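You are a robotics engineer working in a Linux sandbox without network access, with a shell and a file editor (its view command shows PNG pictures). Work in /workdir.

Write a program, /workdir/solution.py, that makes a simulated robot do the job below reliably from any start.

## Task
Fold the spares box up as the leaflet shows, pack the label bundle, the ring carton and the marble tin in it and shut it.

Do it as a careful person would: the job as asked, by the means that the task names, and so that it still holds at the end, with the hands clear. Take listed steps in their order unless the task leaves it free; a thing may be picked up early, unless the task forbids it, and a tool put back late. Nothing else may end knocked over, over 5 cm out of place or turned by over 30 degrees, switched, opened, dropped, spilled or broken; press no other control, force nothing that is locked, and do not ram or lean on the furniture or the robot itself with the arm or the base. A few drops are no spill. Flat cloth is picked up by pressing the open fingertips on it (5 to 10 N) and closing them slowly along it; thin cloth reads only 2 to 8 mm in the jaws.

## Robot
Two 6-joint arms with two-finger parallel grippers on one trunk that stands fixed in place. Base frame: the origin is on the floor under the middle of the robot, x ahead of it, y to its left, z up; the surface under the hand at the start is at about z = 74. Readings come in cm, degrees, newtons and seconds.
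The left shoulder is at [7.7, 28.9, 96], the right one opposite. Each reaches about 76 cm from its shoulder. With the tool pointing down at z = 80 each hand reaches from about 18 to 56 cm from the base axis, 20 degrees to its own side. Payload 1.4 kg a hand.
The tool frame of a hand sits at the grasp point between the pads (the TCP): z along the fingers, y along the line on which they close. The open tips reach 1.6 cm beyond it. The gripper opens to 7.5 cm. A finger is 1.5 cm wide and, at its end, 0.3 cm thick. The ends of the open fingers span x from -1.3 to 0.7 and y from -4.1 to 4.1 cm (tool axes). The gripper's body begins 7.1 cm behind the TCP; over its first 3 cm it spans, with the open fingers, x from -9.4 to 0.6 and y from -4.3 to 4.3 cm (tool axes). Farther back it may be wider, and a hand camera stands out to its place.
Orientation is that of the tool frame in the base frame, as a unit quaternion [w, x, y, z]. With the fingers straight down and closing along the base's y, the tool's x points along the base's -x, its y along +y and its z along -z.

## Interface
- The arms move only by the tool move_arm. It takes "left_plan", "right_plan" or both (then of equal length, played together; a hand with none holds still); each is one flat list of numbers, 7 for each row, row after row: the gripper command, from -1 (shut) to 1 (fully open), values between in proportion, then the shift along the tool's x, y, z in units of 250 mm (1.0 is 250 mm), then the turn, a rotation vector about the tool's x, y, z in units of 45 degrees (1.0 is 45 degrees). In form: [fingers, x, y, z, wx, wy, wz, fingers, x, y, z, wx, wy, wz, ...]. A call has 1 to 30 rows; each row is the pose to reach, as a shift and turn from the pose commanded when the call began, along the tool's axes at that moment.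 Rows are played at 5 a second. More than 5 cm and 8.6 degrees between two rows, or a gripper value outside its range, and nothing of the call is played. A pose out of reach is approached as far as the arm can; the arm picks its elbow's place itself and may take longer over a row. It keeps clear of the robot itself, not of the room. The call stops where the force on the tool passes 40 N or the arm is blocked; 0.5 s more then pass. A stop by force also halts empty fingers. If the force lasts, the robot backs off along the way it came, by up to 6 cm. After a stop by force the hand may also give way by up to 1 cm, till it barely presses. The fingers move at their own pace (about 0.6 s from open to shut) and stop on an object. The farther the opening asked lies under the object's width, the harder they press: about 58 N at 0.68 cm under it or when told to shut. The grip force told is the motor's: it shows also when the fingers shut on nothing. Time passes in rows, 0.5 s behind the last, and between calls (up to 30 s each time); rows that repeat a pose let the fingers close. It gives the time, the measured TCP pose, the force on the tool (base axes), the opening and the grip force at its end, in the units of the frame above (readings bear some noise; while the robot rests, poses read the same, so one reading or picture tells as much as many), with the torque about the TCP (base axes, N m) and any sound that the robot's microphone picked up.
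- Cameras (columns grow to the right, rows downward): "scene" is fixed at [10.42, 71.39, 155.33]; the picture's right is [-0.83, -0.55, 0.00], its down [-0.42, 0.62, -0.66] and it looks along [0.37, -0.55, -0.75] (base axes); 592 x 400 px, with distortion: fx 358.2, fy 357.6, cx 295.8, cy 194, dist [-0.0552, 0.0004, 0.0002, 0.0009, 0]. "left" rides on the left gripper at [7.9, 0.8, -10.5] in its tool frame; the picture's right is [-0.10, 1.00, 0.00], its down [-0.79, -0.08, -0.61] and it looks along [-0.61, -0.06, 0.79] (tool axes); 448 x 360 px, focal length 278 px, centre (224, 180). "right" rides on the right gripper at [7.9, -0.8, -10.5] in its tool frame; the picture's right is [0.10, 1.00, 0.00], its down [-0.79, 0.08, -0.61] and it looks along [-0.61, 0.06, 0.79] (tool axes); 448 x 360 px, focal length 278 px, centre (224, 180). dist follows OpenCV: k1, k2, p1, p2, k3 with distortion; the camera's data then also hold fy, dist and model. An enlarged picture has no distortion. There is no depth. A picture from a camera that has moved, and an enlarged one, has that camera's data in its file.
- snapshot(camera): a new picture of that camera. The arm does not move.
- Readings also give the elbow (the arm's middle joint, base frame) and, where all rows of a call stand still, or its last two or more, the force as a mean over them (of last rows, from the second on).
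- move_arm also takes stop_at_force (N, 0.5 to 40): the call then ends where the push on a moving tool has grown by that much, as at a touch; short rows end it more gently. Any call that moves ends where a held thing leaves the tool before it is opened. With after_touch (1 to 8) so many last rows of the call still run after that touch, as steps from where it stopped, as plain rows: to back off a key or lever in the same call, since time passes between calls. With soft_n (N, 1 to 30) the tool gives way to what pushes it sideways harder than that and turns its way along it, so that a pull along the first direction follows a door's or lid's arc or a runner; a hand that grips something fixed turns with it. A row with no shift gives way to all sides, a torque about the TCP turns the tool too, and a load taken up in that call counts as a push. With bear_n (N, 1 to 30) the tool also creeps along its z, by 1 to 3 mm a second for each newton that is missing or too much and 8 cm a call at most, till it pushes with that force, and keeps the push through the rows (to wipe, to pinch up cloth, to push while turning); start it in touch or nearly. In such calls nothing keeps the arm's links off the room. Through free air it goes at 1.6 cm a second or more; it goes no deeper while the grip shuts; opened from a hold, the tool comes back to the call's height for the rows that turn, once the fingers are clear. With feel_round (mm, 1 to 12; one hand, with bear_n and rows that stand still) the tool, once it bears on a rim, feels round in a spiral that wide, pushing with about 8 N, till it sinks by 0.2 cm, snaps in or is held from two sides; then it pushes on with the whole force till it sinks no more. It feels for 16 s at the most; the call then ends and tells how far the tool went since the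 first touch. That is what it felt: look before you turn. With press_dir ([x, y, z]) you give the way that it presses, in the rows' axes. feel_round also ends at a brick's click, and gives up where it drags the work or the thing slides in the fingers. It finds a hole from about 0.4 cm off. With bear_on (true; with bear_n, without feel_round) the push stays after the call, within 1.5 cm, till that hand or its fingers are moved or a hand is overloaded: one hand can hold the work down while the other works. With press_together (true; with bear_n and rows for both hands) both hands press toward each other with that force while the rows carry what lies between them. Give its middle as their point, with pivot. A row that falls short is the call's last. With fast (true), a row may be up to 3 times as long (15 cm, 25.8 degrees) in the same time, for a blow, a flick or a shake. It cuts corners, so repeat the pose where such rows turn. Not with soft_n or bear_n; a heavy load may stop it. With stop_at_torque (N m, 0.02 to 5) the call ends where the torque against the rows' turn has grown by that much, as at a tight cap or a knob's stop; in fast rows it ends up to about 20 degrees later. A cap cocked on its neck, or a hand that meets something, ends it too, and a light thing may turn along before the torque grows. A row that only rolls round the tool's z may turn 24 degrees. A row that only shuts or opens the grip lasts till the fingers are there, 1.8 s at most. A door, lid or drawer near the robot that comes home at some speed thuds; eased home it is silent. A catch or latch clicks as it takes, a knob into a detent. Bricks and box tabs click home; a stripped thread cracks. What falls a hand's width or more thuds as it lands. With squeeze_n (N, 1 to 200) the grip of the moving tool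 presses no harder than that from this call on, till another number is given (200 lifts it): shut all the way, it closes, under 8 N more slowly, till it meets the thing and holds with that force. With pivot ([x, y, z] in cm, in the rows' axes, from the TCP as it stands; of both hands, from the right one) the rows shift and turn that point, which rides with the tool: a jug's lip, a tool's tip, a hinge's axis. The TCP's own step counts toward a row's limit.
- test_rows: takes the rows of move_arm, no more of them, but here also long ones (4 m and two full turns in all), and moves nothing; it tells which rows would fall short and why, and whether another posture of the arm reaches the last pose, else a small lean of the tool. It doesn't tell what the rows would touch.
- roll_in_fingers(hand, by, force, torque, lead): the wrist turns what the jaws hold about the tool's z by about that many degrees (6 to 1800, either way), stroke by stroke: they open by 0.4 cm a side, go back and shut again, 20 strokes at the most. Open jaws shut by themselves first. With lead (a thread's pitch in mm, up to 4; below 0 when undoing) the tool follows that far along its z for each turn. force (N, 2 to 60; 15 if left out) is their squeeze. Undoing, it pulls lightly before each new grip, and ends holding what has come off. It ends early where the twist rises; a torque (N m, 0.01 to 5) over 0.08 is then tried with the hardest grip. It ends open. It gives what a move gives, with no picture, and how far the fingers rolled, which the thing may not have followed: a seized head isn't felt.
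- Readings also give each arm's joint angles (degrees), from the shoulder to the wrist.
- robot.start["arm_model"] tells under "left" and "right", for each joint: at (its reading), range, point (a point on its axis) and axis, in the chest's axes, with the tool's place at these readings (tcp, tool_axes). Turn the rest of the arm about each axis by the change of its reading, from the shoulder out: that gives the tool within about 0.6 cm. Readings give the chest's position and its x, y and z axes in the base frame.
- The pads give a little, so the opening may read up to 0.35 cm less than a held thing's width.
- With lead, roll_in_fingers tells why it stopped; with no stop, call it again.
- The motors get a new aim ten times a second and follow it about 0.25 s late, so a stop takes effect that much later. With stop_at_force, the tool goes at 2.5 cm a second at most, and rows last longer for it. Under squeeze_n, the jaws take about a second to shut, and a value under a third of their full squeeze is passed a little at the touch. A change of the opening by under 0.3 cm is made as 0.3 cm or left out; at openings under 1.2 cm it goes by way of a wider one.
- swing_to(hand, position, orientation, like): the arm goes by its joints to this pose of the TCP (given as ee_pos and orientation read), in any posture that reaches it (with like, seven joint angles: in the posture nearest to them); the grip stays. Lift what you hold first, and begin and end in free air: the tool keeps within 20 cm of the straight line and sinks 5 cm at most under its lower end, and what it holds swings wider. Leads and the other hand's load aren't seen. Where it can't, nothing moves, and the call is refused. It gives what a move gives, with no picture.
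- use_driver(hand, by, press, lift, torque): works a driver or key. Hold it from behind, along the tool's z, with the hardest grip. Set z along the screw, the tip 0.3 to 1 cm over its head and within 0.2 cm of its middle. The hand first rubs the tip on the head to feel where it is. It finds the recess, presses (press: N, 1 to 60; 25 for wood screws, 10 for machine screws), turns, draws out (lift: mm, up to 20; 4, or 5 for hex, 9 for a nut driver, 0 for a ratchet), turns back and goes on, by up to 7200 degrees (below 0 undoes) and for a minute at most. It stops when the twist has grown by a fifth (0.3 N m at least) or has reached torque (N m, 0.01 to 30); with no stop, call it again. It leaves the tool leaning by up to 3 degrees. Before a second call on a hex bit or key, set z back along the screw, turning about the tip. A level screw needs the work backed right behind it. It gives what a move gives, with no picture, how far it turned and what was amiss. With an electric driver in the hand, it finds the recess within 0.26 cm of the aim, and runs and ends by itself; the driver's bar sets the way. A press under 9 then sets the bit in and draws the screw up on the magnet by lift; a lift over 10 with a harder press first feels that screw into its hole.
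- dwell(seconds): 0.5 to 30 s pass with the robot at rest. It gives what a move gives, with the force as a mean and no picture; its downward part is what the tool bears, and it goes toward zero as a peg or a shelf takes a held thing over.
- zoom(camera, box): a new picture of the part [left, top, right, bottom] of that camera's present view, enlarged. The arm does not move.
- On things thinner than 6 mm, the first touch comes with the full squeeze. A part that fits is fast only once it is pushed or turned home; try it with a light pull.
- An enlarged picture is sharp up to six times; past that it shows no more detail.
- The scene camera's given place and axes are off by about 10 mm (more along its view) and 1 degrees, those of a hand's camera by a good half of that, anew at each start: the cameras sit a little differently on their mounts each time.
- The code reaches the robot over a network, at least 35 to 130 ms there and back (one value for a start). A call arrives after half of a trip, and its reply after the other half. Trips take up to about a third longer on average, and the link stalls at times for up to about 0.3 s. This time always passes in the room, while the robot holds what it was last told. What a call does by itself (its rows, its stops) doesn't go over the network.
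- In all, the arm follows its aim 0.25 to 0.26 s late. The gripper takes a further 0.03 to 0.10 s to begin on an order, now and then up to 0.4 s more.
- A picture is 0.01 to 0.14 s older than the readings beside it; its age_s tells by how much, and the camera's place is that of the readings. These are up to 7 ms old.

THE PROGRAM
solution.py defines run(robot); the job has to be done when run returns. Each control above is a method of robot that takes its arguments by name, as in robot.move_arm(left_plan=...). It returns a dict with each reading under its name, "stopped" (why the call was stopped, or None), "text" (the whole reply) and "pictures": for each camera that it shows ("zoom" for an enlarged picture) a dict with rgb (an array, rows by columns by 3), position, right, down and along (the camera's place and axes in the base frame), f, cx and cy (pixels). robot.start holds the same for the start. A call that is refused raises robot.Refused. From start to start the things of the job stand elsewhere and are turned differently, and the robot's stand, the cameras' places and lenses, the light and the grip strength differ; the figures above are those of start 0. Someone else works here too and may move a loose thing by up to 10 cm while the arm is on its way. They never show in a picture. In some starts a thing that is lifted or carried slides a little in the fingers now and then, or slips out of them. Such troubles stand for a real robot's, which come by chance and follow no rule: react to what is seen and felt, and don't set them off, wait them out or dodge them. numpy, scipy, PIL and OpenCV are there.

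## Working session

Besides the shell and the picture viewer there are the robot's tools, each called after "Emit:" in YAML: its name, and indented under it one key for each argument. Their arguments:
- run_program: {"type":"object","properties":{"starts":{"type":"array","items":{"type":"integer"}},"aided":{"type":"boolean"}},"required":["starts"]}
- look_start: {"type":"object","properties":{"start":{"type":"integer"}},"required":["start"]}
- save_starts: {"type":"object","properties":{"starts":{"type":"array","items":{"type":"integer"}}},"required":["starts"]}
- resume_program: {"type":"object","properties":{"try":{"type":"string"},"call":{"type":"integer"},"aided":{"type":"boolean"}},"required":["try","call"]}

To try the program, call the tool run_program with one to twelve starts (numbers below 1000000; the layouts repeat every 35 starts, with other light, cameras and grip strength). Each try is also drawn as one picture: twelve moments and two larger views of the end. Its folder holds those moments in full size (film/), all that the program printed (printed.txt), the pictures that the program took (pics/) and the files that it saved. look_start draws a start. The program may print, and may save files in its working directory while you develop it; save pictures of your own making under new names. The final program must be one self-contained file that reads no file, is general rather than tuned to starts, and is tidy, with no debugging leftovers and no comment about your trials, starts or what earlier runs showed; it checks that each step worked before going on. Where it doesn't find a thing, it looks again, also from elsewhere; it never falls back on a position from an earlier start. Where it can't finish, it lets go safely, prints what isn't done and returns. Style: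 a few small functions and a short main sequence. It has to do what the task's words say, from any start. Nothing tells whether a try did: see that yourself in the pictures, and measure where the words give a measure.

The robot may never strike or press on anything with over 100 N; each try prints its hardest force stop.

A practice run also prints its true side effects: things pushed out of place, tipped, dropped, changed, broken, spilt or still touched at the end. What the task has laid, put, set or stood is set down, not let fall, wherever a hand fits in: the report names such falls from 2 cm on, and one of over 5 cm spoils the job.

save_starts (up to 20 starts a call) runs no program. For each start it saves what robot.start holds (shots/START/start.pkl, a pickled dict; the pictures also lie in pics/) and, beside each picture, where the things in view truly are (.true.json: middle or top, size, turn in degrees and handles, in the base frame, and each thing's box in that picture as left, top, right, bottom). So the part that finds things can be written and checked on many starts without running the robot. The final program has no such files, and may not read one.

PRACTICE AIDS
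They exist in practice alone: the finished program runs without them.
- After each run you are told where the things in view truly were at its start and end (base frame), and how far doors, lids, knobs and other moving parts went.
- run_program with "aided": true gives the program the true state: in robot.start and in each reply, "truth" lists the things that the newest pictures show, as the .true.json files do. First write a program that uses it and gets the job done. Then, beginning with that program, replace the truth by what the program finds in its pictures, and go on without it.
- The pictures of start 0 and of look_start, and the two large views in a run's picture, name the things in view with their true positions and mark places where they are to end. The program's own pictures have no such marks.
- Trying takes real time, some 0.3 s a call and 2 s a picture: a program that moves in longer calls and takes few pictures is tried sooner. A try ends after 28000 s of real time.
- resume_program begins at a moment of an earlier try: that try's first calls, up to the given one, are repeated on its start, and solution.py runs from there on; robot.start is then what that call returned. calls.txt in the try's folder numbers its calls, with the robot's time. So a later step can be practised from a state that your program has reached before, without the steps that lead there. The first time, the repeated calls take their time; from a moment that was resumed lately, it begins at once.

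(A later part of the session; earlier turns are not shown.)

```bash
cd /workdir && cat parts/6_lid.py
```

```text
# ---------------------------------------------------------------- the lid

def table_under_near_wing(bench):
    """Feel, beside the near wing, whether the table reaches so far."""
    point = bench.box(-12.4, 11, 0)
    R = reaching(bench.left, point, bench.box.yaw + 245)
    come_in(bench, bench.left, way(point + 9 * UP, R, 0), way(point + UP, R, 0), *[way(point - 1.5 * UP, R, 0, push=-2 * UP, step=0.6)] * 2)
    found = bench.left.tip()[2] > TABLE - 1.4
    let_go(bench, bench.left, height=9)
    return found


def loosen_wing(bench, s):
    """Hold a wing flat and tip the box up about its crease, so that the wing's edge stays off the table afterwards."""
    hinge, right = hinge_frame(bench, ("wing", s), 0), bench.right

    def at(angle, width=0, rise=0.0, step=1.2):
        box = hinge @ Frame(turn((0, -angle, 0))) @ hinge.inv @ bench.box
        return way(box(1 - 3 * s, -7.55, 2.8 + rise), box.R @ pointing(180, 13 + 19 * s), width, step=step)

    come_in(bench, right, at(0, 4, 6, 2.5), at(0, 4))
    hold_down(bench, bench.left, (s * 10.7 + 0.3, 22), 180 - 90 * s, 16, 0)
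    bench.grip(right, 200)
    bench.move(right, *map(at, (8, 16, 24, 32, 40, 44, 44, 44, 36, 28, 22)))
    let_go(bench, bench.left, height=12)
    bench.move(right, *map(at, (15, 8, 3, 0)))
    let_go(bench, right, height=9)


def fold_lid_panel(bench, name, end):
    """Fold a wing or the flap right over onto the lid, so that it springs back to a little past square."""
    holding, gaps, along, *working = {
        ("wing", -1): (((1, 19.5), 190, 15, 0, 38, 80, (-3, 1)), (1.1, 0.5, 1.9), 23, -90, 5.2, 10, 1.0),
        ("wing", 1): (((0, 18), 295, 16, 0, 36, 62, (3, 1)), (1.3, 2.1, 0.8), -21, 90, 4.5, 9),
        "flap": (((-3, 19.5), 150, 16, 0, 35, 80, (0, 4)), (2.2, 1.7, 2.8), -3, -90, 4.2, 10)}[name]
    lever = Lever(bench, bench.left, name, along, 4.45, *working)
    bench.move(bench.left, lever.at(-3, 13, step=3, width=3))
    hold_down(bench, bench.right, *holding)
    lever.loosen(gaps).fold(end)
    let_go(bench, bench.left, bench.right, height=11)


def on_lid(angle, length, wall=90):
    """A place (inward, up from the back wall's hinge) on the lid when it has swung by this angle; the wall goes first, up to wall."""
    return (0, CARD / 2) + 5.29 * slope(min(angle, wall)) + length * slope(angle)


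def behind_lid(bench, angle, force=2.0, shift=(0, 0), step=1.2):
    """The waypoint at which the shut fingers hold the lid at this angle from outside; close to its crease if that has gone soft."""
    hinge, stand_off = hinge_frame(bench, "back", 0), np.interp(angle, (20, 60, 90, 170), (3.0, 1.2, 0.3, CARD / 2))
    length, wall = np.interp(angle, (20, 55, 90, 135, 150), (13.2, 12.2, 9.0, 9.0, 7.5)), 90
    if bent_by(bench, "back", "lid") > 65:
        length, wall = 2.8, np.interp(angle, (40, 90, 147), (25, 40, 88))
    u, z = on_lid(angle, length, wall) - stand_off * slope(angle + 90) + shift
    forward, up = force * slope(angle + 90)
    R = hinge.R @ pointing(-90, np.interp(angle, (60, 100, 150), (45, 32, 38)))
    return way(hinge(u, 0, z), R, 0, 0, hinge.R @ (forward, 0, up), step)


def on_flap(bench, angle, width=0.0, reach=2.3, step=1.2):
    """The waypoint at which the fingers pinch the folded flap when the lid has swung by this angle."""
    hinge, flap = hinge_frame(bench, "back", 0), angle + bench.angles["flap"]
    u, z = on_lid(angle, 14.73) + reach * slope(flap)
    return way(hinge(u, 0, z), hinge.R @ pointing(-90, 90 - flap), width, step=step)


def raise_lid(bench):
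    """Lift the lid by its flap, then stand it and the back wall up from behind, and let them spring back."""
    left, start = bench.left, max(bench.angles.get("back", 0) + bench.angles.get("lid", 0), 0)
    bench.move(left, on_flap(bench, start, 3.2, 9, 3))
    hold_down(bench, bench.right, (3, -1), 270, 16, 0, 28, 90, (0, 2))
    if start < 10:
        bench.move(left, on_flap(bench, start, 3.2))
        bench.grip(left, 30)
        bench.move(left, *[on_flap(bench, angle) for angle in (12, 24, 36, 48, 48, 36, 26, 20)])
        bench.move(left, *[on_flap(bench, 20, 3.5)] * 3, on_flap(bench, 20, 3.5, 7.5))
    bench.move(left, behind_lid(bench, 13, 0, (-8, 9), 2.5), behind_lid(bench, 13, 0, (-6, 0.5), 2), behind_lid(bench, 13, 0),
               *[behind_lid(bench, angle) for angle in (*range(20, 91, 10), 90)])
    bench.move(left, *[behind_lid(bench, angle, 0) for angle in (75, 60, 45)], behind_lid(bench, 45, 0, (-9, -1), 2), look_down(bench, left, 33))
    let_go(bench, bench.right)


def astride(bench, angle, flap, force=0.0, gap=0.0, shift=(0, 0), step=0.8):
    """The waypoint at which the right hand has one finger on the lid and the other on its flap, at these angles."""
    hinge, inward = hinge_frame(bench, "back", 0), slope(angle + flap + 90)
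    tip = on_lid(angle, 14.73) + 3.0 * slope(angle + flap) - (CARD / 2 + gap) * inward + shift
    span = on_lid(angle, np.interp(flap, (55, 105), (12.5, 10.8))) - CARD / 2 * slope(angle + 90) + shift - tip
    R = hinge.R @ turn((0, bearing(span * (-1, 1)), 0)) @ pointing(-90, 20, 90)
    forward, up = -force * slope(angle) - (0, 1.5 * (shift == (0, 0)))
    return way(hinge(tip[0], 0, tip[1]), R, np.linalg.norm(span), -1, hinge.R @ (forward, 0, up), step)


def backing(bench, force, shift=(0, 0), step=0.8):
    """The waypoint at which the left hand's shut fingers hold the back wall upright."""
    hinge = hinge_frame(bench, "back", 0)
    return way(hinge(shift[0] - 0.45, 0, 4.2 + shift[1]), hinge.R @ pointing(-90, 38), 0, 0, hinge.R @ (force, 0, -0.5 * force), step)


def pressing(bench, angle, force, step=0.8):
    hinge, (u, z) = hinge_frame(bench, "back", 0), on_lid(angle, 12.3) + (0, CARD / 2)
    return way(hinge(u, 0, z), hinge.R @ turn((0, 5, 0)) @ pointing(-90, 20, 90), 5.5, 1, -force * UP, step)


def tip_lid_over(bench):
    """Swing the lid over the box with the left hand, hand it to the right one, and back the wall with the left."""
    left, right = bench.left, bench.right
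    hold_down(bench, right, (10.5, -3.2, 5.45), 180, 10, 0, 43, 90)
    bench.move(left, behind_lid(bench, 40, 0, (-5, 5), 3), behind_lid(bench, 40, 0, (-3, 0), 2),
               *[behind_lid(bench, angle) for angle in (*range(40, 131, 10), 138)])
    bench.move(right, *[Way(Frame(t=bench.box.R @ shift) @ right.tool, 0, np.zeros(3), step)
                        for shift, step in (((0, 0, 0), 0.5), ((1, -3, 3), 1), ((0, -10, 8), 2))])
    bench.move(left, behind_lid(bench, 147))
    bench.move(right, astride(bench, 143, 50, 0, 1, (6, 1.5), 2), astride(bench, 143, 50, 0, 1, (1, 1.5), 1.5), astride(bench, 151, 50, 0, 0.3))
    bench.move(left, behind_lid(bench, 147, 0, (-1, 1.5)), backing(bench, 0, (-3, 4), 1.5), backing(bench, 0, (-3, 0.5), 1.5), backing(bench, 1))


def tuck_flap(bench):
    """Fold the flap well under and lower the lid; farther under if the flap lands on the front wall."""
    for most in (110, 118, 124):
        for angle, flap, force in ((150, 65, 2), (149, 82, 4), (148, 96, 5.5), (148, most, 7), (156, most, 7), (163, most - 3, 7), (167, 104, 6)):
            bench.move_both({bench.left: [backing(bench, force + 1)] * 2, bench.right: [astride(bench, angle, flap, force)] * 2}, in_step=True)
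        if bench.right.tip()[2] < bench.right.goal.tool(0, 0, TIP)[2] + 0.4:
            return
    raise Stuck("the flap doesn't go in")


def shut_lid(bench):
    left, right = bench.left, bench.right
    tip_lid_over(bench)
    tuck_flap(bench)
    bench.move_both({left: [backing(bench, 3)] * 2, right: [astride(bench, 167, 90, 0, 0.5), pressing(bench, 168, 2)]}, in_step=True)
    for angle, force in ((173, 4), (178, 6), (181, 8), (182, 12)):
        bench.move_both({left: [backing(bench, 3)] * 2, right: [pressing(bench, angle, force)] * 2}, in_step=True)
    bench.move_both({left: [backing(bench, 0), backing(bench, 0, (-2, 0))], right: [pressing(bench, 182, 8)] * 2}, in_step=True)
    bench.move(right, pressing(bench, 180, 0), pressing(bench, 172, 0))
    let_go(bench, left, right, height=14)
```

```bash
cd /workdir && cat parts/8_job.py && cat parts/3_ctl.py
```

```text
# ---------------------------------------------------------------- the job

def retreat(bench):
    """Let go and take both hands clear, whatever has happened."""
    for attempt in range(3):
        try:
            bench.recover()
            return let_go(bench, bench.left, bench.right, height=12)
        except (Stuck, bench.robot.Refused) as why:
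            print("While taking the hands clear:", why)


def tried(bench, step, *arguments):
    """Run a step and tell whether it ran through; if not, the hands are taken clear."""
    try:
        step(*arguments)
        bench.recover()
        return True
    except (Stuck, bench.robot.Refused) as why:
        print("A step was broken off:", why)
        retreat(bench)
        return False


def achieve(bench, what, done, step, expected={}, place=None, tries=4):
    """Repeat a step, with the box at a place and a look at it after each time, till it is seen to be done."""
    for attempt in range(tries):
        if done():
            return
        if place:
            tried(bench, line_up, bench, place)
        guess = expected if tried(bench, step, bench) else {name: bent_by(bench, name) for name in expected}
        if not any(tried(bench, survey, bench, guess) for look in range(2)):
            raise Stuck("the box was lost from sight")
    if not done():
        raise Stuck(f"couldn't {what}")


def crease(bench, name, fold, least, end, expected, place):
    """Fold a panel so far that it stays at the angle least or more; each time a little farther."""
    def step(bench):
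        nonlocal end
        rest = bent_by(bench, name)
        end = min(end + (least + 3 - rest) * 1.5 * (rest > least - 20), 178)
        fold(bench, name, end)

    try:
        achieve(bench, f"fold the {name if isinstance(name, str) else name[0]}", lambda: bent_by(bench, name) >= least, step, expected, place, 5)
    except Stuck:
        if bent_by(bench, name) < 0.85 * least:
            raise


def line_up(bench, target):
    """Slide the box to where the next step needs it, unless it lies there."""
    beyond = iter((0.7, 1.3, 2))

    def step(bench):
        spots = {bench.left: (0, 24, 0), bench.right: (0, 0 if bent_by(bench, "front", "top", "inner") > 15 else -12, 0)}
        slide(bench, spots, bench.box, target, next(beyond))
        bench.box = target
        let_go(bench, bench.left, bench.right)

    achieve(bench, "slide the box into place", lambda: np.linalg.norm((bench.box.t - target.t) * (1, 0.5, 0)) < 1.3
            and abs(bench.box.yaw - target.yaw) < 4.5, step, tries=3)


def tray_place(bench, farther=0):
    """Where the tray is folded: in reach of both hands, and with most of its floor on the table."""
    return on_table(max(37.6 + farther, bench.edge + 6.2), 14.6, 1)


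def lid_place(bench):
    return on_table(max(37.3, bench.edge + 6.2), 3, 0)


def set_up(bench):
    """Find the blank, clear the table for it, lay it out between the hands and gauge them on it."""
    find_blank(bench)
    park(bench, bench.left)
    gauge(bench, bench.right, 2.5)
    bench.edge = table_edge(look_from(bench, LOOKOUTS[0]))
    clear_table(bench)
    view_blank(bench, bench.left, 0.5)
    lay_out(bench, tray_place(bench))
    gauge(bench, bench.left, 2.5)
    gauge(bench, bench.right, 0.01)
    clear_table(bench)
    survey(bench)


def near_side_place(bench):
    """The tray's place, or one as much farther out as the left hand needs to get behind the near side."""
    behind = tray_place(bench) @ bench.box.inv @ side_lever(bench, ("side", -1)).at(-7.5, 0).tool
    return tray_place(bench, bench.left.crowding(behind))


def fold_sides(bench):
    for s, place in ((-1, near_side_place(bench)), (1, tray_place(bench))):
        crease(bench, ("side", s), fold_side, 80, 154 + 2 * s, {("ear", s, 1): -15, ("ear", s, -1): -15, ("side", s): 84}, place)


def fold_ears(bench):
    for e, fold, least, end in ((1, fold_back_ear, 84, 166), (-1, fold_front_ear, 78, 158)):
        for s in (-1, 1):
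            crease(bench, ("ear", s, e), fold, least, end, {("ear", s, e): least + 6}, tray_place(bench, 0.8 * (s == e == -1)))


def fold_front(bench):
    achieve(bench, "crease the front wall", lambda: bent_by(bench, "front") > 12 and bent_by(bench, "top", "inner") > 40,
            crease_front, dict(front=28, top=56), tray_place(bench), 6)
    rolled = dict(front=90, top=88, inner=92)
    achieve(bench, "roll the inner wall in till its tabs click", lambda: bench.clicks >= 2, roll_front, rolled, tray_place(bench), 6)
    tried(bench, press_rim, bench)
    bench.angles.update(rolled)
    bench.locked = [*rolled, *[name for s in (-1, 1) for name in (("side", s), ("ear", s, -1))]]
    bench.angles.update({name: 90 for name in bench.locked[3:]})
    survey(bench)


def fold_lid(bench):
    place = lid_place(bench)
    line_up(bench, place)
    for wing in (("wing", -1), ("wing", 1)):
        if wing[1] > 0 or table_under_near_wing(bench):
            tried(bench, achieve, bench, "loosen a wing", lambda: bent_by(bench, wing) > 8, partial(loosen_wing, s=wing[1]),
                  {wing: 18}, place, 3)
        crease(bench, wing, fold_lid_panel, 87, 174, {wing: 95}, place)
    crease(bench, "flap", fold_lid_panel, 42, 98, dict(flap=55), place)
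    achieve(bench, "raise the lid", lambda: bent_by(bench, "back", "lid") > 22, raise_lid, dict(back=33, lid=0))


def pack_things(bench):
    for thing in THINGS:
        achieve(bench, f"pack the {thing.name}", partial(is_packed, bench, thing), partial(pack, thing=thing), tries=8)


def shut_box(bench):
    tucked = {"flap": 86, ("wing", -1): 95, ("wing", 1): 95}
    achieve(bench, "shut the lid", lambda: bent_by(bench, "back", "lid") > 172, shut_lid, {"back": 88, "lid": 93, **tucked})
    if any(bent_by(bench, name) < angle - 15 for name, angle in tucked.items()):
        raise Stuck("a wing or the flap has stayed outside")


STEPS = {"lay the blank out": set_up, "stand the sides up": fold_sides, "fold the ears in": fold_ears,
         "roll the front wall over": fold_front, "fold the lid up": fold_lid, "pack the three things": pack_things,
         "shut the box": shut_box}


def run(robot):
    bench, open_steps = Bench(robot), list(STEPS)
    while open_steps and any(tried(bench, STEPS[open_steps[0]], bench) for attempt in range(2)):
        open_steps.pop(0)
    if open_steps:
        print(f"Not done: {', '.join(open_steps)}.")
    tried(bench, park, bench, bench.left, bench.right)
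# ---------------------------------------------------------------- moving the arms

OPEN = 7.5
TIP = 1.6
MOST_GIVE = 11.8
STIFFNESS = np.array([80.0, 80.0, 80.0, 12.0, 10.0, 10.0])
FLAW_SPREAD = np.array([2, 2, 2, 3.5, 3, 3] + [0.7] * 3 + [0.6] * 3 + [3, 3, 0.5, 0.4])
Way = namedtuple("Way", "tool width push step", defaults=[np.zeros(3), 1.0])


def way(point, R, width=OPEN, finger=0, push=(0, 0, 0), step=2.5):
    """A waypoint with a fingertip (finger -1 or 1 along the tool's y; 0 for their middle) at a point.

    There the hand is to push with the given force; it gets there in rows of step cm.
    """
    return Way(Frame(R, point - R @ (0, finger * width / 2, TIP)), width, np.asarray(push, float), step)


def pose_in(reply, side):
    w, x, y, z = reply[side + "_orientation"]
    return Frame(Rotation.from_quat([x, y, z, w]).as_matrix(), reply[side + "_ee_pos"])


def outreach(joints):
    return (UPPER_ARM * np.sin(np.radians(joints[1])) + FOREARM * np.sin(np.radians(joints[1] + joints[2] - CRANK))) / 40


def bent(joints, flaws):
    """How far the true joint angles lie from their readings."""
    return flaws[:6] + np.eye(6)[1] * (0.9 + flaws[15]) * outreach(joints)


def true_tool(side, joints, flaws):
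    return Frame(t=flaws[12:15]) @ chain(side, joints + bent(joints, flaws))[0]


class Arm:
    """One arm: its readings, its commanded pose and the flaws that set the true hand apart from the readings.

    The flaws are six joint offsets, the camera's shift and turn on its mount, the arm's shift and its sag.
    """

    def __init__(self, side, start):
        self.side, self.flaws, self.slack = side, np.zeros(len(FLAW_SPREAD)), np.zeros(6)
        self.mount = pose_in(start, side).inv @ stated_camera(start["pictures"][side])
        self.read(start)
        self.restart()

    def read(self, reply):
        self.joints = joints_for(self.side, pose_in(reply, self.side))
        self.width, self.force = reply[self.side + "_gripper_width"], np.array(reply[self.side + "_force"])
        self.holding = reply[self.side + "_grasp_force"] > 2.5 and self.width > 0.12

    def restart(self):
        """Take the present pose as the commanded one."""
        self.command = chain(self.side, self.joints)[0]
        self.goal = Way(self.tool, self.width, np.zeros(3), 1.0)

    @property
    def tool(self):
        return true_tool(self.side, self.joints, self.flaws)

    @property
    def camera(self):
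        return self.tool @ nudged(self.mount, self.flaws[6:12])

    def tip(self, finger=0):
        return self.tool(0, finger * self.width / 2, TIP)

    def joints_at(self, tool):
        """The joints' readings when the hand truly is at this tool frame."""
        joints = joints_for(self.side, Frame(t=-self.flaws[12:15]) @ tool)
        return joints - bent(joints, self.flaws)

    def crowding(self, tool):
        """By how much the robot would keep the hand from this tool frame, for fear of its chest."""
        read = chain(self.side, self.joints_at(tool))[0]
        return clear_of_chest(read).t[0] - read.t[0]

    def unwound(self, route):
        """The route with a waypoint halfway through each big turn, so that the wrist goes the way round that it can."""
        ways = []
        for start, goal in zip([self.goal, *route], route):
            if np.linalg.norm(turned(start.tool.R.T @ goal.tool.R)) > 100:
                halfway = chain(self.side, (joints_for(self.side, start.tool) + joints_for(self.side, goal.tool)) / 2)[0]
                ways.append(goal._replace(tool=Frame(halfway.R, (start.tool.t + goal.tool.t) / 2)))
            ways.append(goal)
        return ways

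    def counts(self, route):
        """The number of rows for each leg of a route."""
        legs = [(start.tool.inv @ goal.tool, goal.step) for start, goal in zip([self.goal, *route], route)]
        return [int(max(np.linalg.norm(leg.t), np.linalg.norm(turned(leg.R)) / 2.7) / step) + 1 for leg, step in legs]

    def rows(self, route, counts):
        """Commanded poses that lead along the route, with the joints' friction and give allowed for."""
        rows, reached = [(self.command, self.goal.width)], self.joints
        for goal, count in zip(route, counts):
            start, self.goal = self.goal, goal
            for share in np.arange(1, count + 1) / count:
                joints = self.joints_at(start.tool.toward(goal.tool, share))
                self.slack, reached = np.clip(self.slack + (joints - reached) / 0.2, -1, 1), joints
                tool, axes, points = chain(self.side, joints)
                torques = np.cross(axes, tool(0, 0, TIP) - points) @ (start.push + share * (goal.push - start.push)) / 100
                friction = np.array([0.25, 0.3 + 1.1 * outreach(joints), 0.75, 0.8, 0.8, 0.9])
                give = np.degrees(torques / STIFFNESS)
                give *= MOST_GIVE / max(MOST_GIVE, *abs(give), np.linalg.norm(chain(self.side, joints + give)[0].t - tool.t))
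                aim = joints + self.slack * friction + give
                aim, last = clear_of_chest(chain(self.side, np.clip(aim, LOWEST + 1, HIGHEST - 1))[0]), rows[-1][0]
                parts = int(max(np.linalg.norm(aim.t - last.t) / 4.9, np.linalg.norm(turned(last.R.T @ aim.R)) / 8.5)) + 1
                rows += [(last.toward(aim, k / parts), start.width + share * (goal.width - start.width))
                         for k in range(1, parts + 1)]
        return rows[1:]

    def plan(self, rows):
        numbers = []
        for pose, width in rows:
            step = self.command.inv @ pose
            numbers += [np.clip(2 * width / OPEN - 1, -1, 1), *step.t / 25, *turned(step.R) / 45]
        self.command = rows[-1][0]
        return [float(number) for number in numbers]


class Bench:
    """The robot, with what is known of the table (its near edge) and of the box (its place and its hinge angles)."""

    def __init__(self, robot):
        self.robot, self.stopped, self.edge = robot, None, 0
        self.box, self.angles, self.locked, self.clicks = None, {}, (), 0
        self.left, self.right = Arm("left", robot.start), Arm("right", robot.start)

    def take(self, reply):
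        for arm in (self.left, self.right):
            arm.read(reply)
        self.clicks += reply["text"].count("click")
        return reply

    def move(self, arm, *route, **options):
        return self.move_both({arm: arm.unwound(route)}, **options)

    def move_both(self, routes, in_step=False, **options):
        counts = {arm: arm.counts(route) for arm, route in routes.items()}
        rows = {arm: arm.rows(route, np.max(list(counts.values()), 0) if in_step else counts[arm])
                for arm, route in routes.items()}
        count = max(map(len, rows.values()))
        for first in range(0, count, 30):
            plans = {arm.side + "_plan": arm.plan((own + own[-1:] * count)[first:min(first + 30, count)])
                     for arm, own in rows.items()}
            reply = self.take(self.robot.move_arm(**plans, **options))
            if reply["stopped"] or "short by" in reply["text"]:
                for arm in (self.left, self.right):
                    arm.restart()
                self.stopped = reply["stopped"] or ("the arms would meet" if "other arm" in reply["text"] else "a pose was out of reach")
                raise Stuck(self.stopped)

    def work(self, routes):
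        """Move the hands in step with card between their fingers; if the card gives way and so ends the call, go on."""
        goals = {arm: [routes.get(arm, [arm.goal])[-1]] * 3 for arm in (self.left, self.right)}
        for attempt in (routes, goals, goals):
            try:
                return self.move_both(attempt, in_step=True)
            except Stuck as why:
                if "held thing" not in str(why):
                    raise
        raise Stuck("the card keeps leaving the fingers")

    def grip(self, arm, squeeze):
        """Shut the fingers with this force, and wait till they have met something or each other."""
        for attempt in range(4):
            self.move(arm, *[arm.goal._replace(width=0)] * 6, squeeze_n=squeeze)
            if arm.holding or arm.width < 0.12:
                break

    def release(self, arm, by=2.5):
        self.move(arm, *[Way(arm.tool, min(arm.width + by, OPEN))] * 4)

    def lift_clear(self, arm, aside):
        """Open a hand that may hold something, and take it up and by so much toward its own side."""
        if 0.12 < arm.width < OPEN - 0.3:
            with suppress(Stuck):
                self.release(arm, OPEN)
        shift = (0, aside * np.sign(SHOULDER[arm.side][1]), max(TABLE + 12 - arm.tip()[2], 0))
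        with suppress(Stuck):
            self.move(arm, Way(Frame(t=shift) @ arm.tool, arm.width, step=1.2 + aside / 2))

    def recover(self):
        """After a stop the robot's aim is known only roughly: lift the hands, a shut one last, and give it a new one."""
        if self.stopped:
            arms = sorted((self.left, self.right), key=lambda arm: -arm.width)
            for aside in (0, 4, 7):
                if self.stopped:
                    self.stopped = None
                    for arm in arms:
                        self.lift_clear(arm, aside)
            for arm in arms:
                arm.restart()
                x, y, z, w = Rotation.from_matrix(arm.command.R).as_quat()
                with suppress(self.robot.Refused):
                    self.take(self.robot.swing_to(hand=arm.side, position=arm.command.t.tolist(), orientation=[w, x, y, z]))

    def wait(self, seconds):
        return self.take(self.robot.dwell(seconds=seconds))

    def picture(self, camera):
        return self.robot.snapshot(camera=camera)["pictures"][camera]

    def look(self, arm):
        """A picture from a hand's camera, with that camera's true frame and the part that the hand leaves clear."""
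        picture = self.picture(arm.side)
        return dict(picture, camera=arm.camera, clear=past_fingers(picture, arm.tool.inv @ arm.camera, arm.width))
```

```bash
cd /workdir && cat parts/5_fold.py
```

```text
# ---------------------------------------------------------------- folding

EASING = np.linspace(0, 1, 25) ** 1.3


def slope(angle):
    """The direction (inward, up) of a panel that is folded by this angle."""
    return np.array([-np.cos(np.radians(angle)), np.sin(np.radians(angle))])


def bent_by(bench, *names):
    return sum(bench.angles.get(name, 0) for name in names)


def hinge_frame(bench, name, along):
    """A frame on the table under a flat panel's hinge: x away from the panel, y along the hinge."""
    panel = PANELS[name]
    axis = np.array([*panel.axis, 0.0])
    return bench.box @ Frame(np.column_stack([np.cross(axis, UP), axis, UP]), (*panel.hinge, 0) + along * axis)


def aside(bench, arm, goal):
    """A waypoint like goal, but on the arm's own side of the box, out of the other hand's way."""
    x, y, z = goal.tool.t
    y = max(y, bench.box.t[1] + 14) if arm.side == "left" else min(y, bench.box.t[1] - 17)
    place = np.array([np.clip(x, 30, 44), y, max(z, TABLE + 11)])
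    swing = bearing(place - SHOULDER[arm.side]) - bearing(goal.tool.t - SHOULDER[arm.side])
    return Way(Frame(turn(swing * UP) @ goal.tool.R, place), goal.width, np.zeros(3), 3)


def come_in(bench, arm, *route, **options):
    bench.move(arm, aside(bench, arm, route[0]), *route, **options)


def let_go(bench, *arms, height=7.5):
    """Ease the hands' push, take them straight up to a height over the table, and then aside; one that holds the box down goes last."""
    routes = {}
    for arm in arms:
        if arm.goal.width < min(arm.width - 0.1, 1):
            bench.release(arm)
        here, goal = arm.tool, arm.goal
        above = Way(Frame(t=max(0, TABLE + height - arm.tip()[2]) * UP) @ here, goal.width, np.zeros(3), 1.5)
        route = [*[Way(here, goal.width, goal.push * share, 1) for share in (0.6, 0.3, 0)], above, aside(bench, arm, above)]
        routes[arm] = [goal] * 4 + route if goal.push[2] < -9 and len(arms) > 1 else route
    count = max(map(len, routes.values()))
    bench.move_both({arm: (route + route[-1:] * 4)[:count] for arm, route in routes.items()}, in_step=True)


def hold_down(bench, arm, spot, roll, force, width=5.0, lean=0, toward=None, brace=(0, 0)):
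    """Press the card to the table at a spot (box frame) with the fingertips, and stay so."""
    point, roll = bench.box((*spot, CARD)[:3]), bench.box.yaw + roll
    R = reaching(arm, point, roll, roll + 180 if toward is None else bench.box.yaw + toward, lean)
    come_in(bench, arm, way(point + 9 * UP, R, width), way(point + 2 * UP, R, width), way(point, R, width, push=-3 * UP, step=0.7),
            *[way(point, R, width, push=bench.box.R @ (*brace, -force) * share) for share in (0.5, 0.75, 1, 1)])


class Lever:
    """The rear finger of an open hand at work on a panel, placed by its distance from the hinge and its height."""

    def __init__(self, bench, arm, name, along, length, roll, effort, grip, depth=0.0):
        self.bench, self.arm, self.hinge, self.flat = bench, arm, hinge_frame(bench, name, along), bent_by(bench, name) < 9
        self.length, self.roll, self.effort, self.grip, self.depth = length, roll, effort, grip, depth
        self.finger, self.lean = -np.sign(roll), 8

    def at(self, u, z, forward=0, up=0, step=1.0, width=OPEN, lean=0):
        R = self.hinge.R @ pointing(self.roll, self.lean + lean)
        return way(self.hinge(u, 0, z), R, width, self.finger, self.hinge.R @ (forward, 0, up), step)

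    def tip(self):
        return self.hinge.inv(self.arm.tip(self.finger))[::2]

    def move(self, *route):
        self.bench.move(self.arm, *route)

    def meet_edge(self, gap):
        """Set the fingertip down, below the panel if that overhangs, and push its pad against the edge; tells whether that resists."""
        at, length = self.at, self.length
        self.move(at(-gap - length, 1.3), *[at(-gap - length, -self.depth, 0, -3, 0.5)] * 2)
        u, z = self.tip()
        floor, press, self.lean = (z, -2, 8) if z > -0.85 else (-1.1, 0, 14)
        for forward in (6, 8, 9):
            self.move(*[at(u + 0.5, floor, forward * share, press) for share in (0.5, 1, 1)])
            u = self.tip()[0]
            if u > -0.7 - length:
                break
        if u > 1.6 - length:
            return False
        self.move(*[at(u, floor - 0.3, self.grip * share, 1.5 * press) for share in (0.6, 0.9, 0.9)])
        return True

    def pry(self):
        """Lift the flat panel by the friction of the pad on its edge; gives the height to which it held."""
        at, length, grip, lift, angle = self.at, self.length, self.grip, 0.6 * self.effort, 0
        u, z = self.tip()
        shift = u + length

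        def on_edge(angle):
            c, s, up = np.cos(np.radians(angle)), np.sin(np.radians(angle)), np.interp(angle, (0, 2, 12), (-1.5, 1, lift))
            return at(shift - length * c, z + length * s, grip * c + up * s, up * c - 0.7 * grip * s)

        for stage in np.split(42 * EASING, (13, 19)):
            self.move(*map(on_edge, stage))
            u, rise = self.tip() - (0, z)
            if np.hypot(min(u - shift, 0), rise) < length - 1.1 or u - shift > 1.5 - length * np.cos(np.radians(stage[-1])):
                self.move(at(u - 1, 4.5))
                self.withdraw()
                break
            angle = np.degrees(np.arcsin(np.clip(rise / length, 0, 0.9)))
            shift, lift = u + length * np.cos(np.radians(angle)), lift + np.clip(0.15 * (stage[-1] - angle), -1, 1)
        self.hinge, self.lean = self.hinge @ Frame(t=(np.clip(shift - 0.3, -1.5, 1.5), 0, 0)), 8
        return length * np.sin(np.radians(angle))

    def withdraw(self):
        self.move(self.at(-1.2 - self.length, 0.6 * self.tip()[1]))

    def behind(self, angle, force, step=0.8):
        """The waypoint at which the finger, from behind the panel, holds it at this angle."""
        c, s, late = np.cos(np.radians(angle)), np.sin(np.radians(angle)), np.clip((angle - 45) / 40, 0, 1)
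        edge = np.array([-self.length * c, max(self.length * s - 1.3, 0.1)])
        face = (self.length - 1.1) * np.array([-c, s]) + (-0.15 * s, CARD / 2 - 0.15 * c)
        along = np.interp(angle, (25, 60, 85, 120, 160), (5, 0, 0, -0.4 * force, 0))
        return self.at(*(edge + late * (face - edge)), force * s + along * c, force * c - along * s / 2, step,
                       np.interp(angle, (45, 85, 140, 170), (OPEN, 3, 3, 2)), np.interp(angle, (85, 160), (0, 14)))

    def angle(self):
        u, z = self.tip()
        return np.degrees(np.arctan2(z - CARD / 2, -u))

    def loosen(self, gaps):
        """Pry the panel up, if it is still flat, till its edge stays off the table; each try begins one of the gaps behind it."""
        if self.flat:
            come_in(self.bench, self.arm, self.at(2 - self.length, 7.5, step=2.5, width=3), self.at(1 - self.length, 3.5, step=2, width=5))
            for gap in gaps:
                if not self.meet_edge(gap) or self.pry() > 2.1:
                    break
            self.withdraw()
        else:
            come_in(self.bench, self.arm, self.at(-0.9 - self.length, 9, step=2.5), self.at(-0.9 - self.length, 2, step=1.5))
        return self

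    def fold(self, end):
        """Fold the loosened panel to the angle end, hold it there, and let it spring back."""
        force, done = self.effort, min(88, end - 15)
        angles = [angle for angle in (6, 9, 12, 15, 19, 24, 30, 37, 45, 52, 60, 67, 74, 81) if angle < done]
        self.move(self.at(-0.9 - self.length, 0.1), *[self.behind(angle, force * min(1, angle / 60)) for angle in (*angles, done, done)])
        for attempt in range(8):
            lag = done - self.angle()
            force, goal = min(force + np.clip(0.2 * lag, -2, 2), 11), min(end, done + np.clip(32 - 1.5 * lag, 0, 30))
            self.move(*[self.behind(angle, force) for angle in (*np.linspace(done, goal, 4)[1:], goal)])
            if done == end:
                break
            done = goal
        self.bench.wait(1)
        self.move(*[self.behind(end * (0.55 + 0.45 * share), 0.5 * force * share, 1.2) for share in np.linspace(1, 0, 6)])


def side_lever(bench, name):
    return Lever(bench, bench.left, name, -2.3 if name[1] < 0 else -3, 5.3, 90, 5.3, 11)


def fold_side(bench, name, end):
    holding, gaps = {-1: (((8, -6.3), 190, 18, 0, 35, 80, (-6, 0)), (1.1, 0.5, 1.9)),
                     1: (((0, 1), 290, 18, 0, 38, 55, (3, 0)), (1.1, 1.9, 0.6))}[name[1]]
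    hold_down(bench, bench.right, *holding)
    side_lever(bench, name).loosen(gaps).fold(end)
    let_go(bench, bench.left, bench.right)


def ear_ways(s, e, angle):
    """The directions (box frame) along an ear at this angle, and in which it swings on."""
    c, n = np.cos(np.radians(angle)), np.sin(np.radians(angle))
    return np.array([-s * n, e * c, 0]), np.array([-s * c, -e * n, 0])


def fold_back_ear(bench, name, end):
    """Sweep a back ear round with the outer fingertip, pushing low so that its side stays upright."""
    s = name[1]

    def at(angle, rise=0.0, gap=0.0, step=0.8):
        along, ahead = ear_ways(s, 1, angle)
        lean, z, width = (np.interp(angle, (0, 50, 120), values) for values in ((3, 6, 20), (1.3, 1.4, 1.8), (5.5, 3.5, 3)))
        R = pointing(268, lean, bearing(ahead))
        point = (s * 10.15, 7.57, z + rise) + 4.3 * along - (CARD / 2 + gap) * ahead - R @ (0.6, -0.25 * s * (angle > 90), 0)
        return way(bench.box(point), bench.box.R @ R, width, -s, 1.5 * bench.box.R @ ahead * (gap == 0), step)

    hold_down(bench, bench.right, (2, -16), 180, 10)
    swing_ear(bench, bench.left, at, bench.angles.get(name, 0), end)


FINGER = np.array([(x, y, -h) for h, back, thick in ((0, -0.7, 0.25), (1.5, -2.3, 0.5)) for x in (0.6, back) for y in (0, thick)])


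def fold_front_ear(bench, name, end):
    """Sweep a front ear round with the inner finger and pinch it toward its side, which the back ear props up."""
    s = name[1]
    R = reaching(bench.right, bench.box(s * 9, -4, 4), bench.box.yaw + 270, bench.box.yaw + (65 if s > 0 else 90), 10, 15)
    offsets = FINGER * (1, s, 1) @ R.T @ bench.box.R

    def at(angle, rise=0.0, gap=0.0, step=0.8):
        along, ahead = ear_ways(s, -1, angle)
        reach = np.interp(angle, (0, 90, 140), (5.0, 4.2, 4.2))
        point = (s * 10.15, -7.57, 3.5 + 0.7 * rise) + reach * along - (np.max(offsets @ ahead) + CARD / 2 + gap) * ahead
        play = np.interp(angle, (80, 125), (2.2, CARD / 2)) if gap else np.interp(angle, (95, 130), (3.0, CARD / 2))
        width = np.clip(10.15 - s * point[0] + play, 2.0, OPEN)
        return way(bench.box(point), R, width, s, 2 * bench.box.R @ ahead * (gap == 0 and angle < 110), step)

    hold_down(bench, bench.left, (-2, 15), 190, 10)
    swing_ear(bench, bench.right, at, bench.angles.get(name, 0), end)


def swing_ear(bench, arm, at, start, end):
    """Take an ear well past square, as it springs back, along the waypoints that at gives for its angles."""
    start = min(start, 0)
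    come_in(bench, arm, at(start, 6.5, 2, 2.5), at(start, gap=2, step=1.5), *map(at, np.linspace(start, 45, 5)))
    bench.move(arm, *map(at, (60, 75, 90, 90)))
    bench.move(arm, *map(at, np.linspace(102, end, 5)), at(end), at(end))
    bench.wait(1)
    bench.move(arm, *[at(angle, gap=0.1, step=1.2) for angle in np.linspace(end, 70, 5)], at(70, 6.5, 0.3, 1.5))
    let_go(bench, bench.left, bench.right, height=9)


def arch_rim(bench):
    """Lift the flat inner wall's edge into an arch till the first crease, at the arch's crown, gives."""
    def lifting(rise, extra=0):
        return lever.at(u + rise ** 2 / 22, z + rise, lever.grip + extra, np.interp(rise, (0, 0.4, 2.3, 3.3), (-1.5, 0.7, 0.1, -0.6)))

    lever = Lever(bench, bench.right, "front", 2, 11.2, 90, 3.4, 13)
    come_in(bench, bench.right, lever.at(-11, 7.5, step=2.5))
    if lever.meet_edge(1.3):
        u, z = lever.tip()
        lever.move(*map(lifting, 4.2 * EASING), lifting(4.2), lifting(4.2))
        if lever.tip()[0] < u + 1.7:
            lever.move(*[lifting(4.5, 2)] * 5)
    u, z = lever.tip()
    lever.move(lever.at(u - 0.5, z), lever.at(u - 2, 7.5, step=1.5))


class Front:
    """The right hand at work on the front wall and its rolled rim; places are (inward, up) from the wall's hinge."""

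    def __init__(self, bench, cant):
        self.bench, self.arm, self.cant, self.hinge = bench, bench.right, cant, hinge_frame(bench, "front", 2)

    def at(self, place, lean, width, finger=0, push=(0, 0), step=0.8):
        R = self.hinge.R @ turn((0, -lean, 0)) @ pointing(90, self.cant, -90)
        return way(self.hinge(place[0], 0, place[1]), R, width, finger, self.hinge.R @ (push[0], 0, push[1]), step)

    def move(self, *route, **options):
        self.bench.move(self.arm, *route, **options)

    @staticmethod
    def on_inner(front, top, inner, length):
        return (0, CARD / 2) + 5.33 * slope(front) + 0.69 * slope(front + top) + length * slope(front + top + inner)

    def pinch_rim(self, front, total):
        """Stand the inner wall up from these angles with the outer finger, till it lies along the pad, and shut the fingers on it."""
        def lifting(total, force=0, back=0, width=OPEN, step=0.6):
            u, z = self.on_inner(front, total - front, 0, 5.2) - np.interp(total, (29, 66), (2.0, 3.3)) * slope(66)
            return self.at((u - back, max(z, 0.6)), 24, width, -1, (force, 0), step)

        total = min(total, 66)
        start = lifting(total, 0, 2.2, step=1.5)
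        self.move(start._replace(tool=Frame(t=7 * UP) @ start.tool, step=2.5), start)
        self.move(*[lifting(angle, 4 + 0.1 * (66 - angle)) for angle in (*np.linspace(total, 66, 5), 66)])
        self.move(*[lifting(66, 3, 0, width) for width in (5, 2.5, 0)])
        self.bench.grip(self.arm, 200)

    def crease_walls(self, most):
        """With the pinched inner wall, fold the wall's top past square and then the wall up to the angle most; both spring back."""
        def holding(front, top, push=(0, 0), width=0):
            return self.at(self.on_inner(front, top, 0, 1.9), 90 - front - top, width, 0, push)

        self.move(*[holding(0, top, (4, -5)) for top in (70, 85, 100, 113, 113, 113)])
        self.bench.wait(1)
        self.move(*[holding(front, 108 - front / 6 - front, 4.5 * slope(front + 90)) for front in (10, 25, 40, most, most, most)])
        self.move(holding(44, 52, 2 * slope(134)), holding(35, 55), *[holding(35, 55, width=OPEN)] * 4)

    def wall_angle(self):
        u, z = self.hinge.inv(self.arm.tip(-1))[::2]
        return np.degrees(np.arctan2(z - CARD / 2, -u - 0.15))

    def stand_wall(self):
        """Push the wall upright with the outer finger, while the inner one passes over the inner wall."""
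        def standing(front, lean, width, force):
            return self.at((0, CARD / 2) + 4.3 * slope(front) - 0.15 * slope(front + 90), lean, width, -1, force * slope(front + 90))

        rest, across = [bent_by(self.bench, name) for name in ("front", "top", "inner")], slope(155)
        rim = 5.5 * slope(rest[0])
        rim -= np.clip((OPEN - (self.on_inner(*rest, 5.5) - rim) @ across) / 2, 0.5, 1.5) * across
        come_in(self.bench, self.arm, self.at(rim + 7.5 * slope(65), 25, OPEN, -1, step=2), self.at(rim - slope(65), 25, OPEN, -1, step=1.5))
        force, stages = 5.5, [(front, 20 + 0.34 * front) for front in (35, 50, 65, 78, 78) if front > rest[0] - 10]
        self.move(*[standing(front, lean, OPEN, force * front / 88) for front, lean in stages])
        force += np.clip(0.12 * (79 - self.wall_angle()), -2.5, 1.5)
        for attempt in range(4):
            self.move(*[standing(88, 50, OPEN, force)] * 3)
            if self.wall_angle() > 86:
                break
            force += min(0.3 * (90 - self.wall_angle()), 2.5)
        self.move(*[standing(88, 50, width, force) for width in (6.8, 6.1, 6.1)], squeeze_n=200)
        return force

    def roll(self):
        """Take the inner wall down over the ears with the inner finger, while the outer one keeps the wall upright."""
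        def rolling(total):
            inner, strain = max(total - 180, 8), np.clip((total - rest) / 33, 0, 1)
            tip = self.on_inner(88, total - 88 - inner, inner, 3.8) - 0.15 * slope(total + 90)
            span = tip - (-0.4, np.interp(total, (180, 215, 245, 270), (3.8, 2.5, 1.8, 1.5)))
            push = strain * np.interp(total, (180, 190, 215, 260), (5.5, 8, 8, 3)) * slope(np.interp(total, (230, 270), (270, 300)))
            return self.at(tip, bearing(span), np.linalg.norm(span), 1, push + (0.85 * (1 - strain) * need, 0))

        need, rest = self.stand_wall(), 88 + bent_by(self.bench, "top", "inner")
        for stage in ((150, 160, 170), (180, 184), (174, 165), (180, 190, 197), (205, 215), (225, 235), (247, 260)):
            self.bench.work({self.arm: list(map(rolling, (*stage, stage[-1])))})
            if self.arm.width > self.arm.goal.width + 0.8 or self.arm.tip()[2] > self.arm.goal.tool(0, 0, TIP)[2] + 1.8:
                raise Stuck("the inner wall has caught on something")

    def seat_tabs(self):
        """Squeeze the two walls together at their feet, which brings the tabs over their slots, and rock them in."""
        self.bench.work({self.arm: [self.at((1.1, 0.2), 0, 2.9, push=(0, -3))] * 3})
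        for lean, squeeze in ((0, 200), (-4, 30), (-4, 14)):
            self.move(*[self.at((0.35, 0.6), lean, 0)] * 6, squeeze_n=squeeze)
        self.move(*[self.at((0.35, 0.8), 0, 2)] * 3, *[self.at((0, 0.8), 0, OPEN)] * 4, squeeze_n=200)
        self.bench.work({self.arm: [self.at((0, 11), 0, OPEN)]})


def hold_floor(bench):
    hold_down(bench, bench.left, (-2.5, 1.5), 230, 16, 0, 25, 285, (0, -3))


def crease_front(bench):
    front, total = Front(bench, 20), bent_by(bench, "front", "top", "inner")
    hold_floor(bench)
    if total < 14:
        arch_rim(bench)
    else:
        come_in(bench, bench.right, front.at((-9, 12), 24, OPEN, step=2.5))
    front.pinch_rim(bent_by(bench, "front"), max(total, 25))
    front.crease_walls(54 if total < 40 else 62)
    let_go(bench, bench.left, bench.right, height=11)


def roll_front(bench):
    front = Front(bench, 12)
    if bent_by(bench, "front") < 78:
        hold_floor(bench)
        front.roll()
    else:
        press_rim(bench)
        if bench.clicks >= 2:
            return
        come_in(bench, bench.right, front.at((1.1, 8), 0, 5, step=2), front.at((1.1, 1), 0, 5))
    front.seat_tabs()
    let_go(bench, bench.left, bench.right, height=9)


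def press_rim(bench):
    """Press the front wall's rim down, so that the tabs go right home."""
    rim, R = bench.box(0, -7.4, 5.7), bench.box.R @ pointing(90)
    park(bench, bench.right)
    come_in(bench, bench.left, way(rim + 3 * UP, R, 5), way(rim + 0.8 * UP, R, 5, step=0.7))
    for forces in ((5, 10, 16, 22), (25, 28), (31, 34)):
        if forces[0] < 28 or bench.clicks < 2:
            bench.move(bench.left, *[way(rim, R, 5, push=-force * UP) for force in np.repeat(forces, 3)])
    let_go(bench, bench.left, height=10)
```

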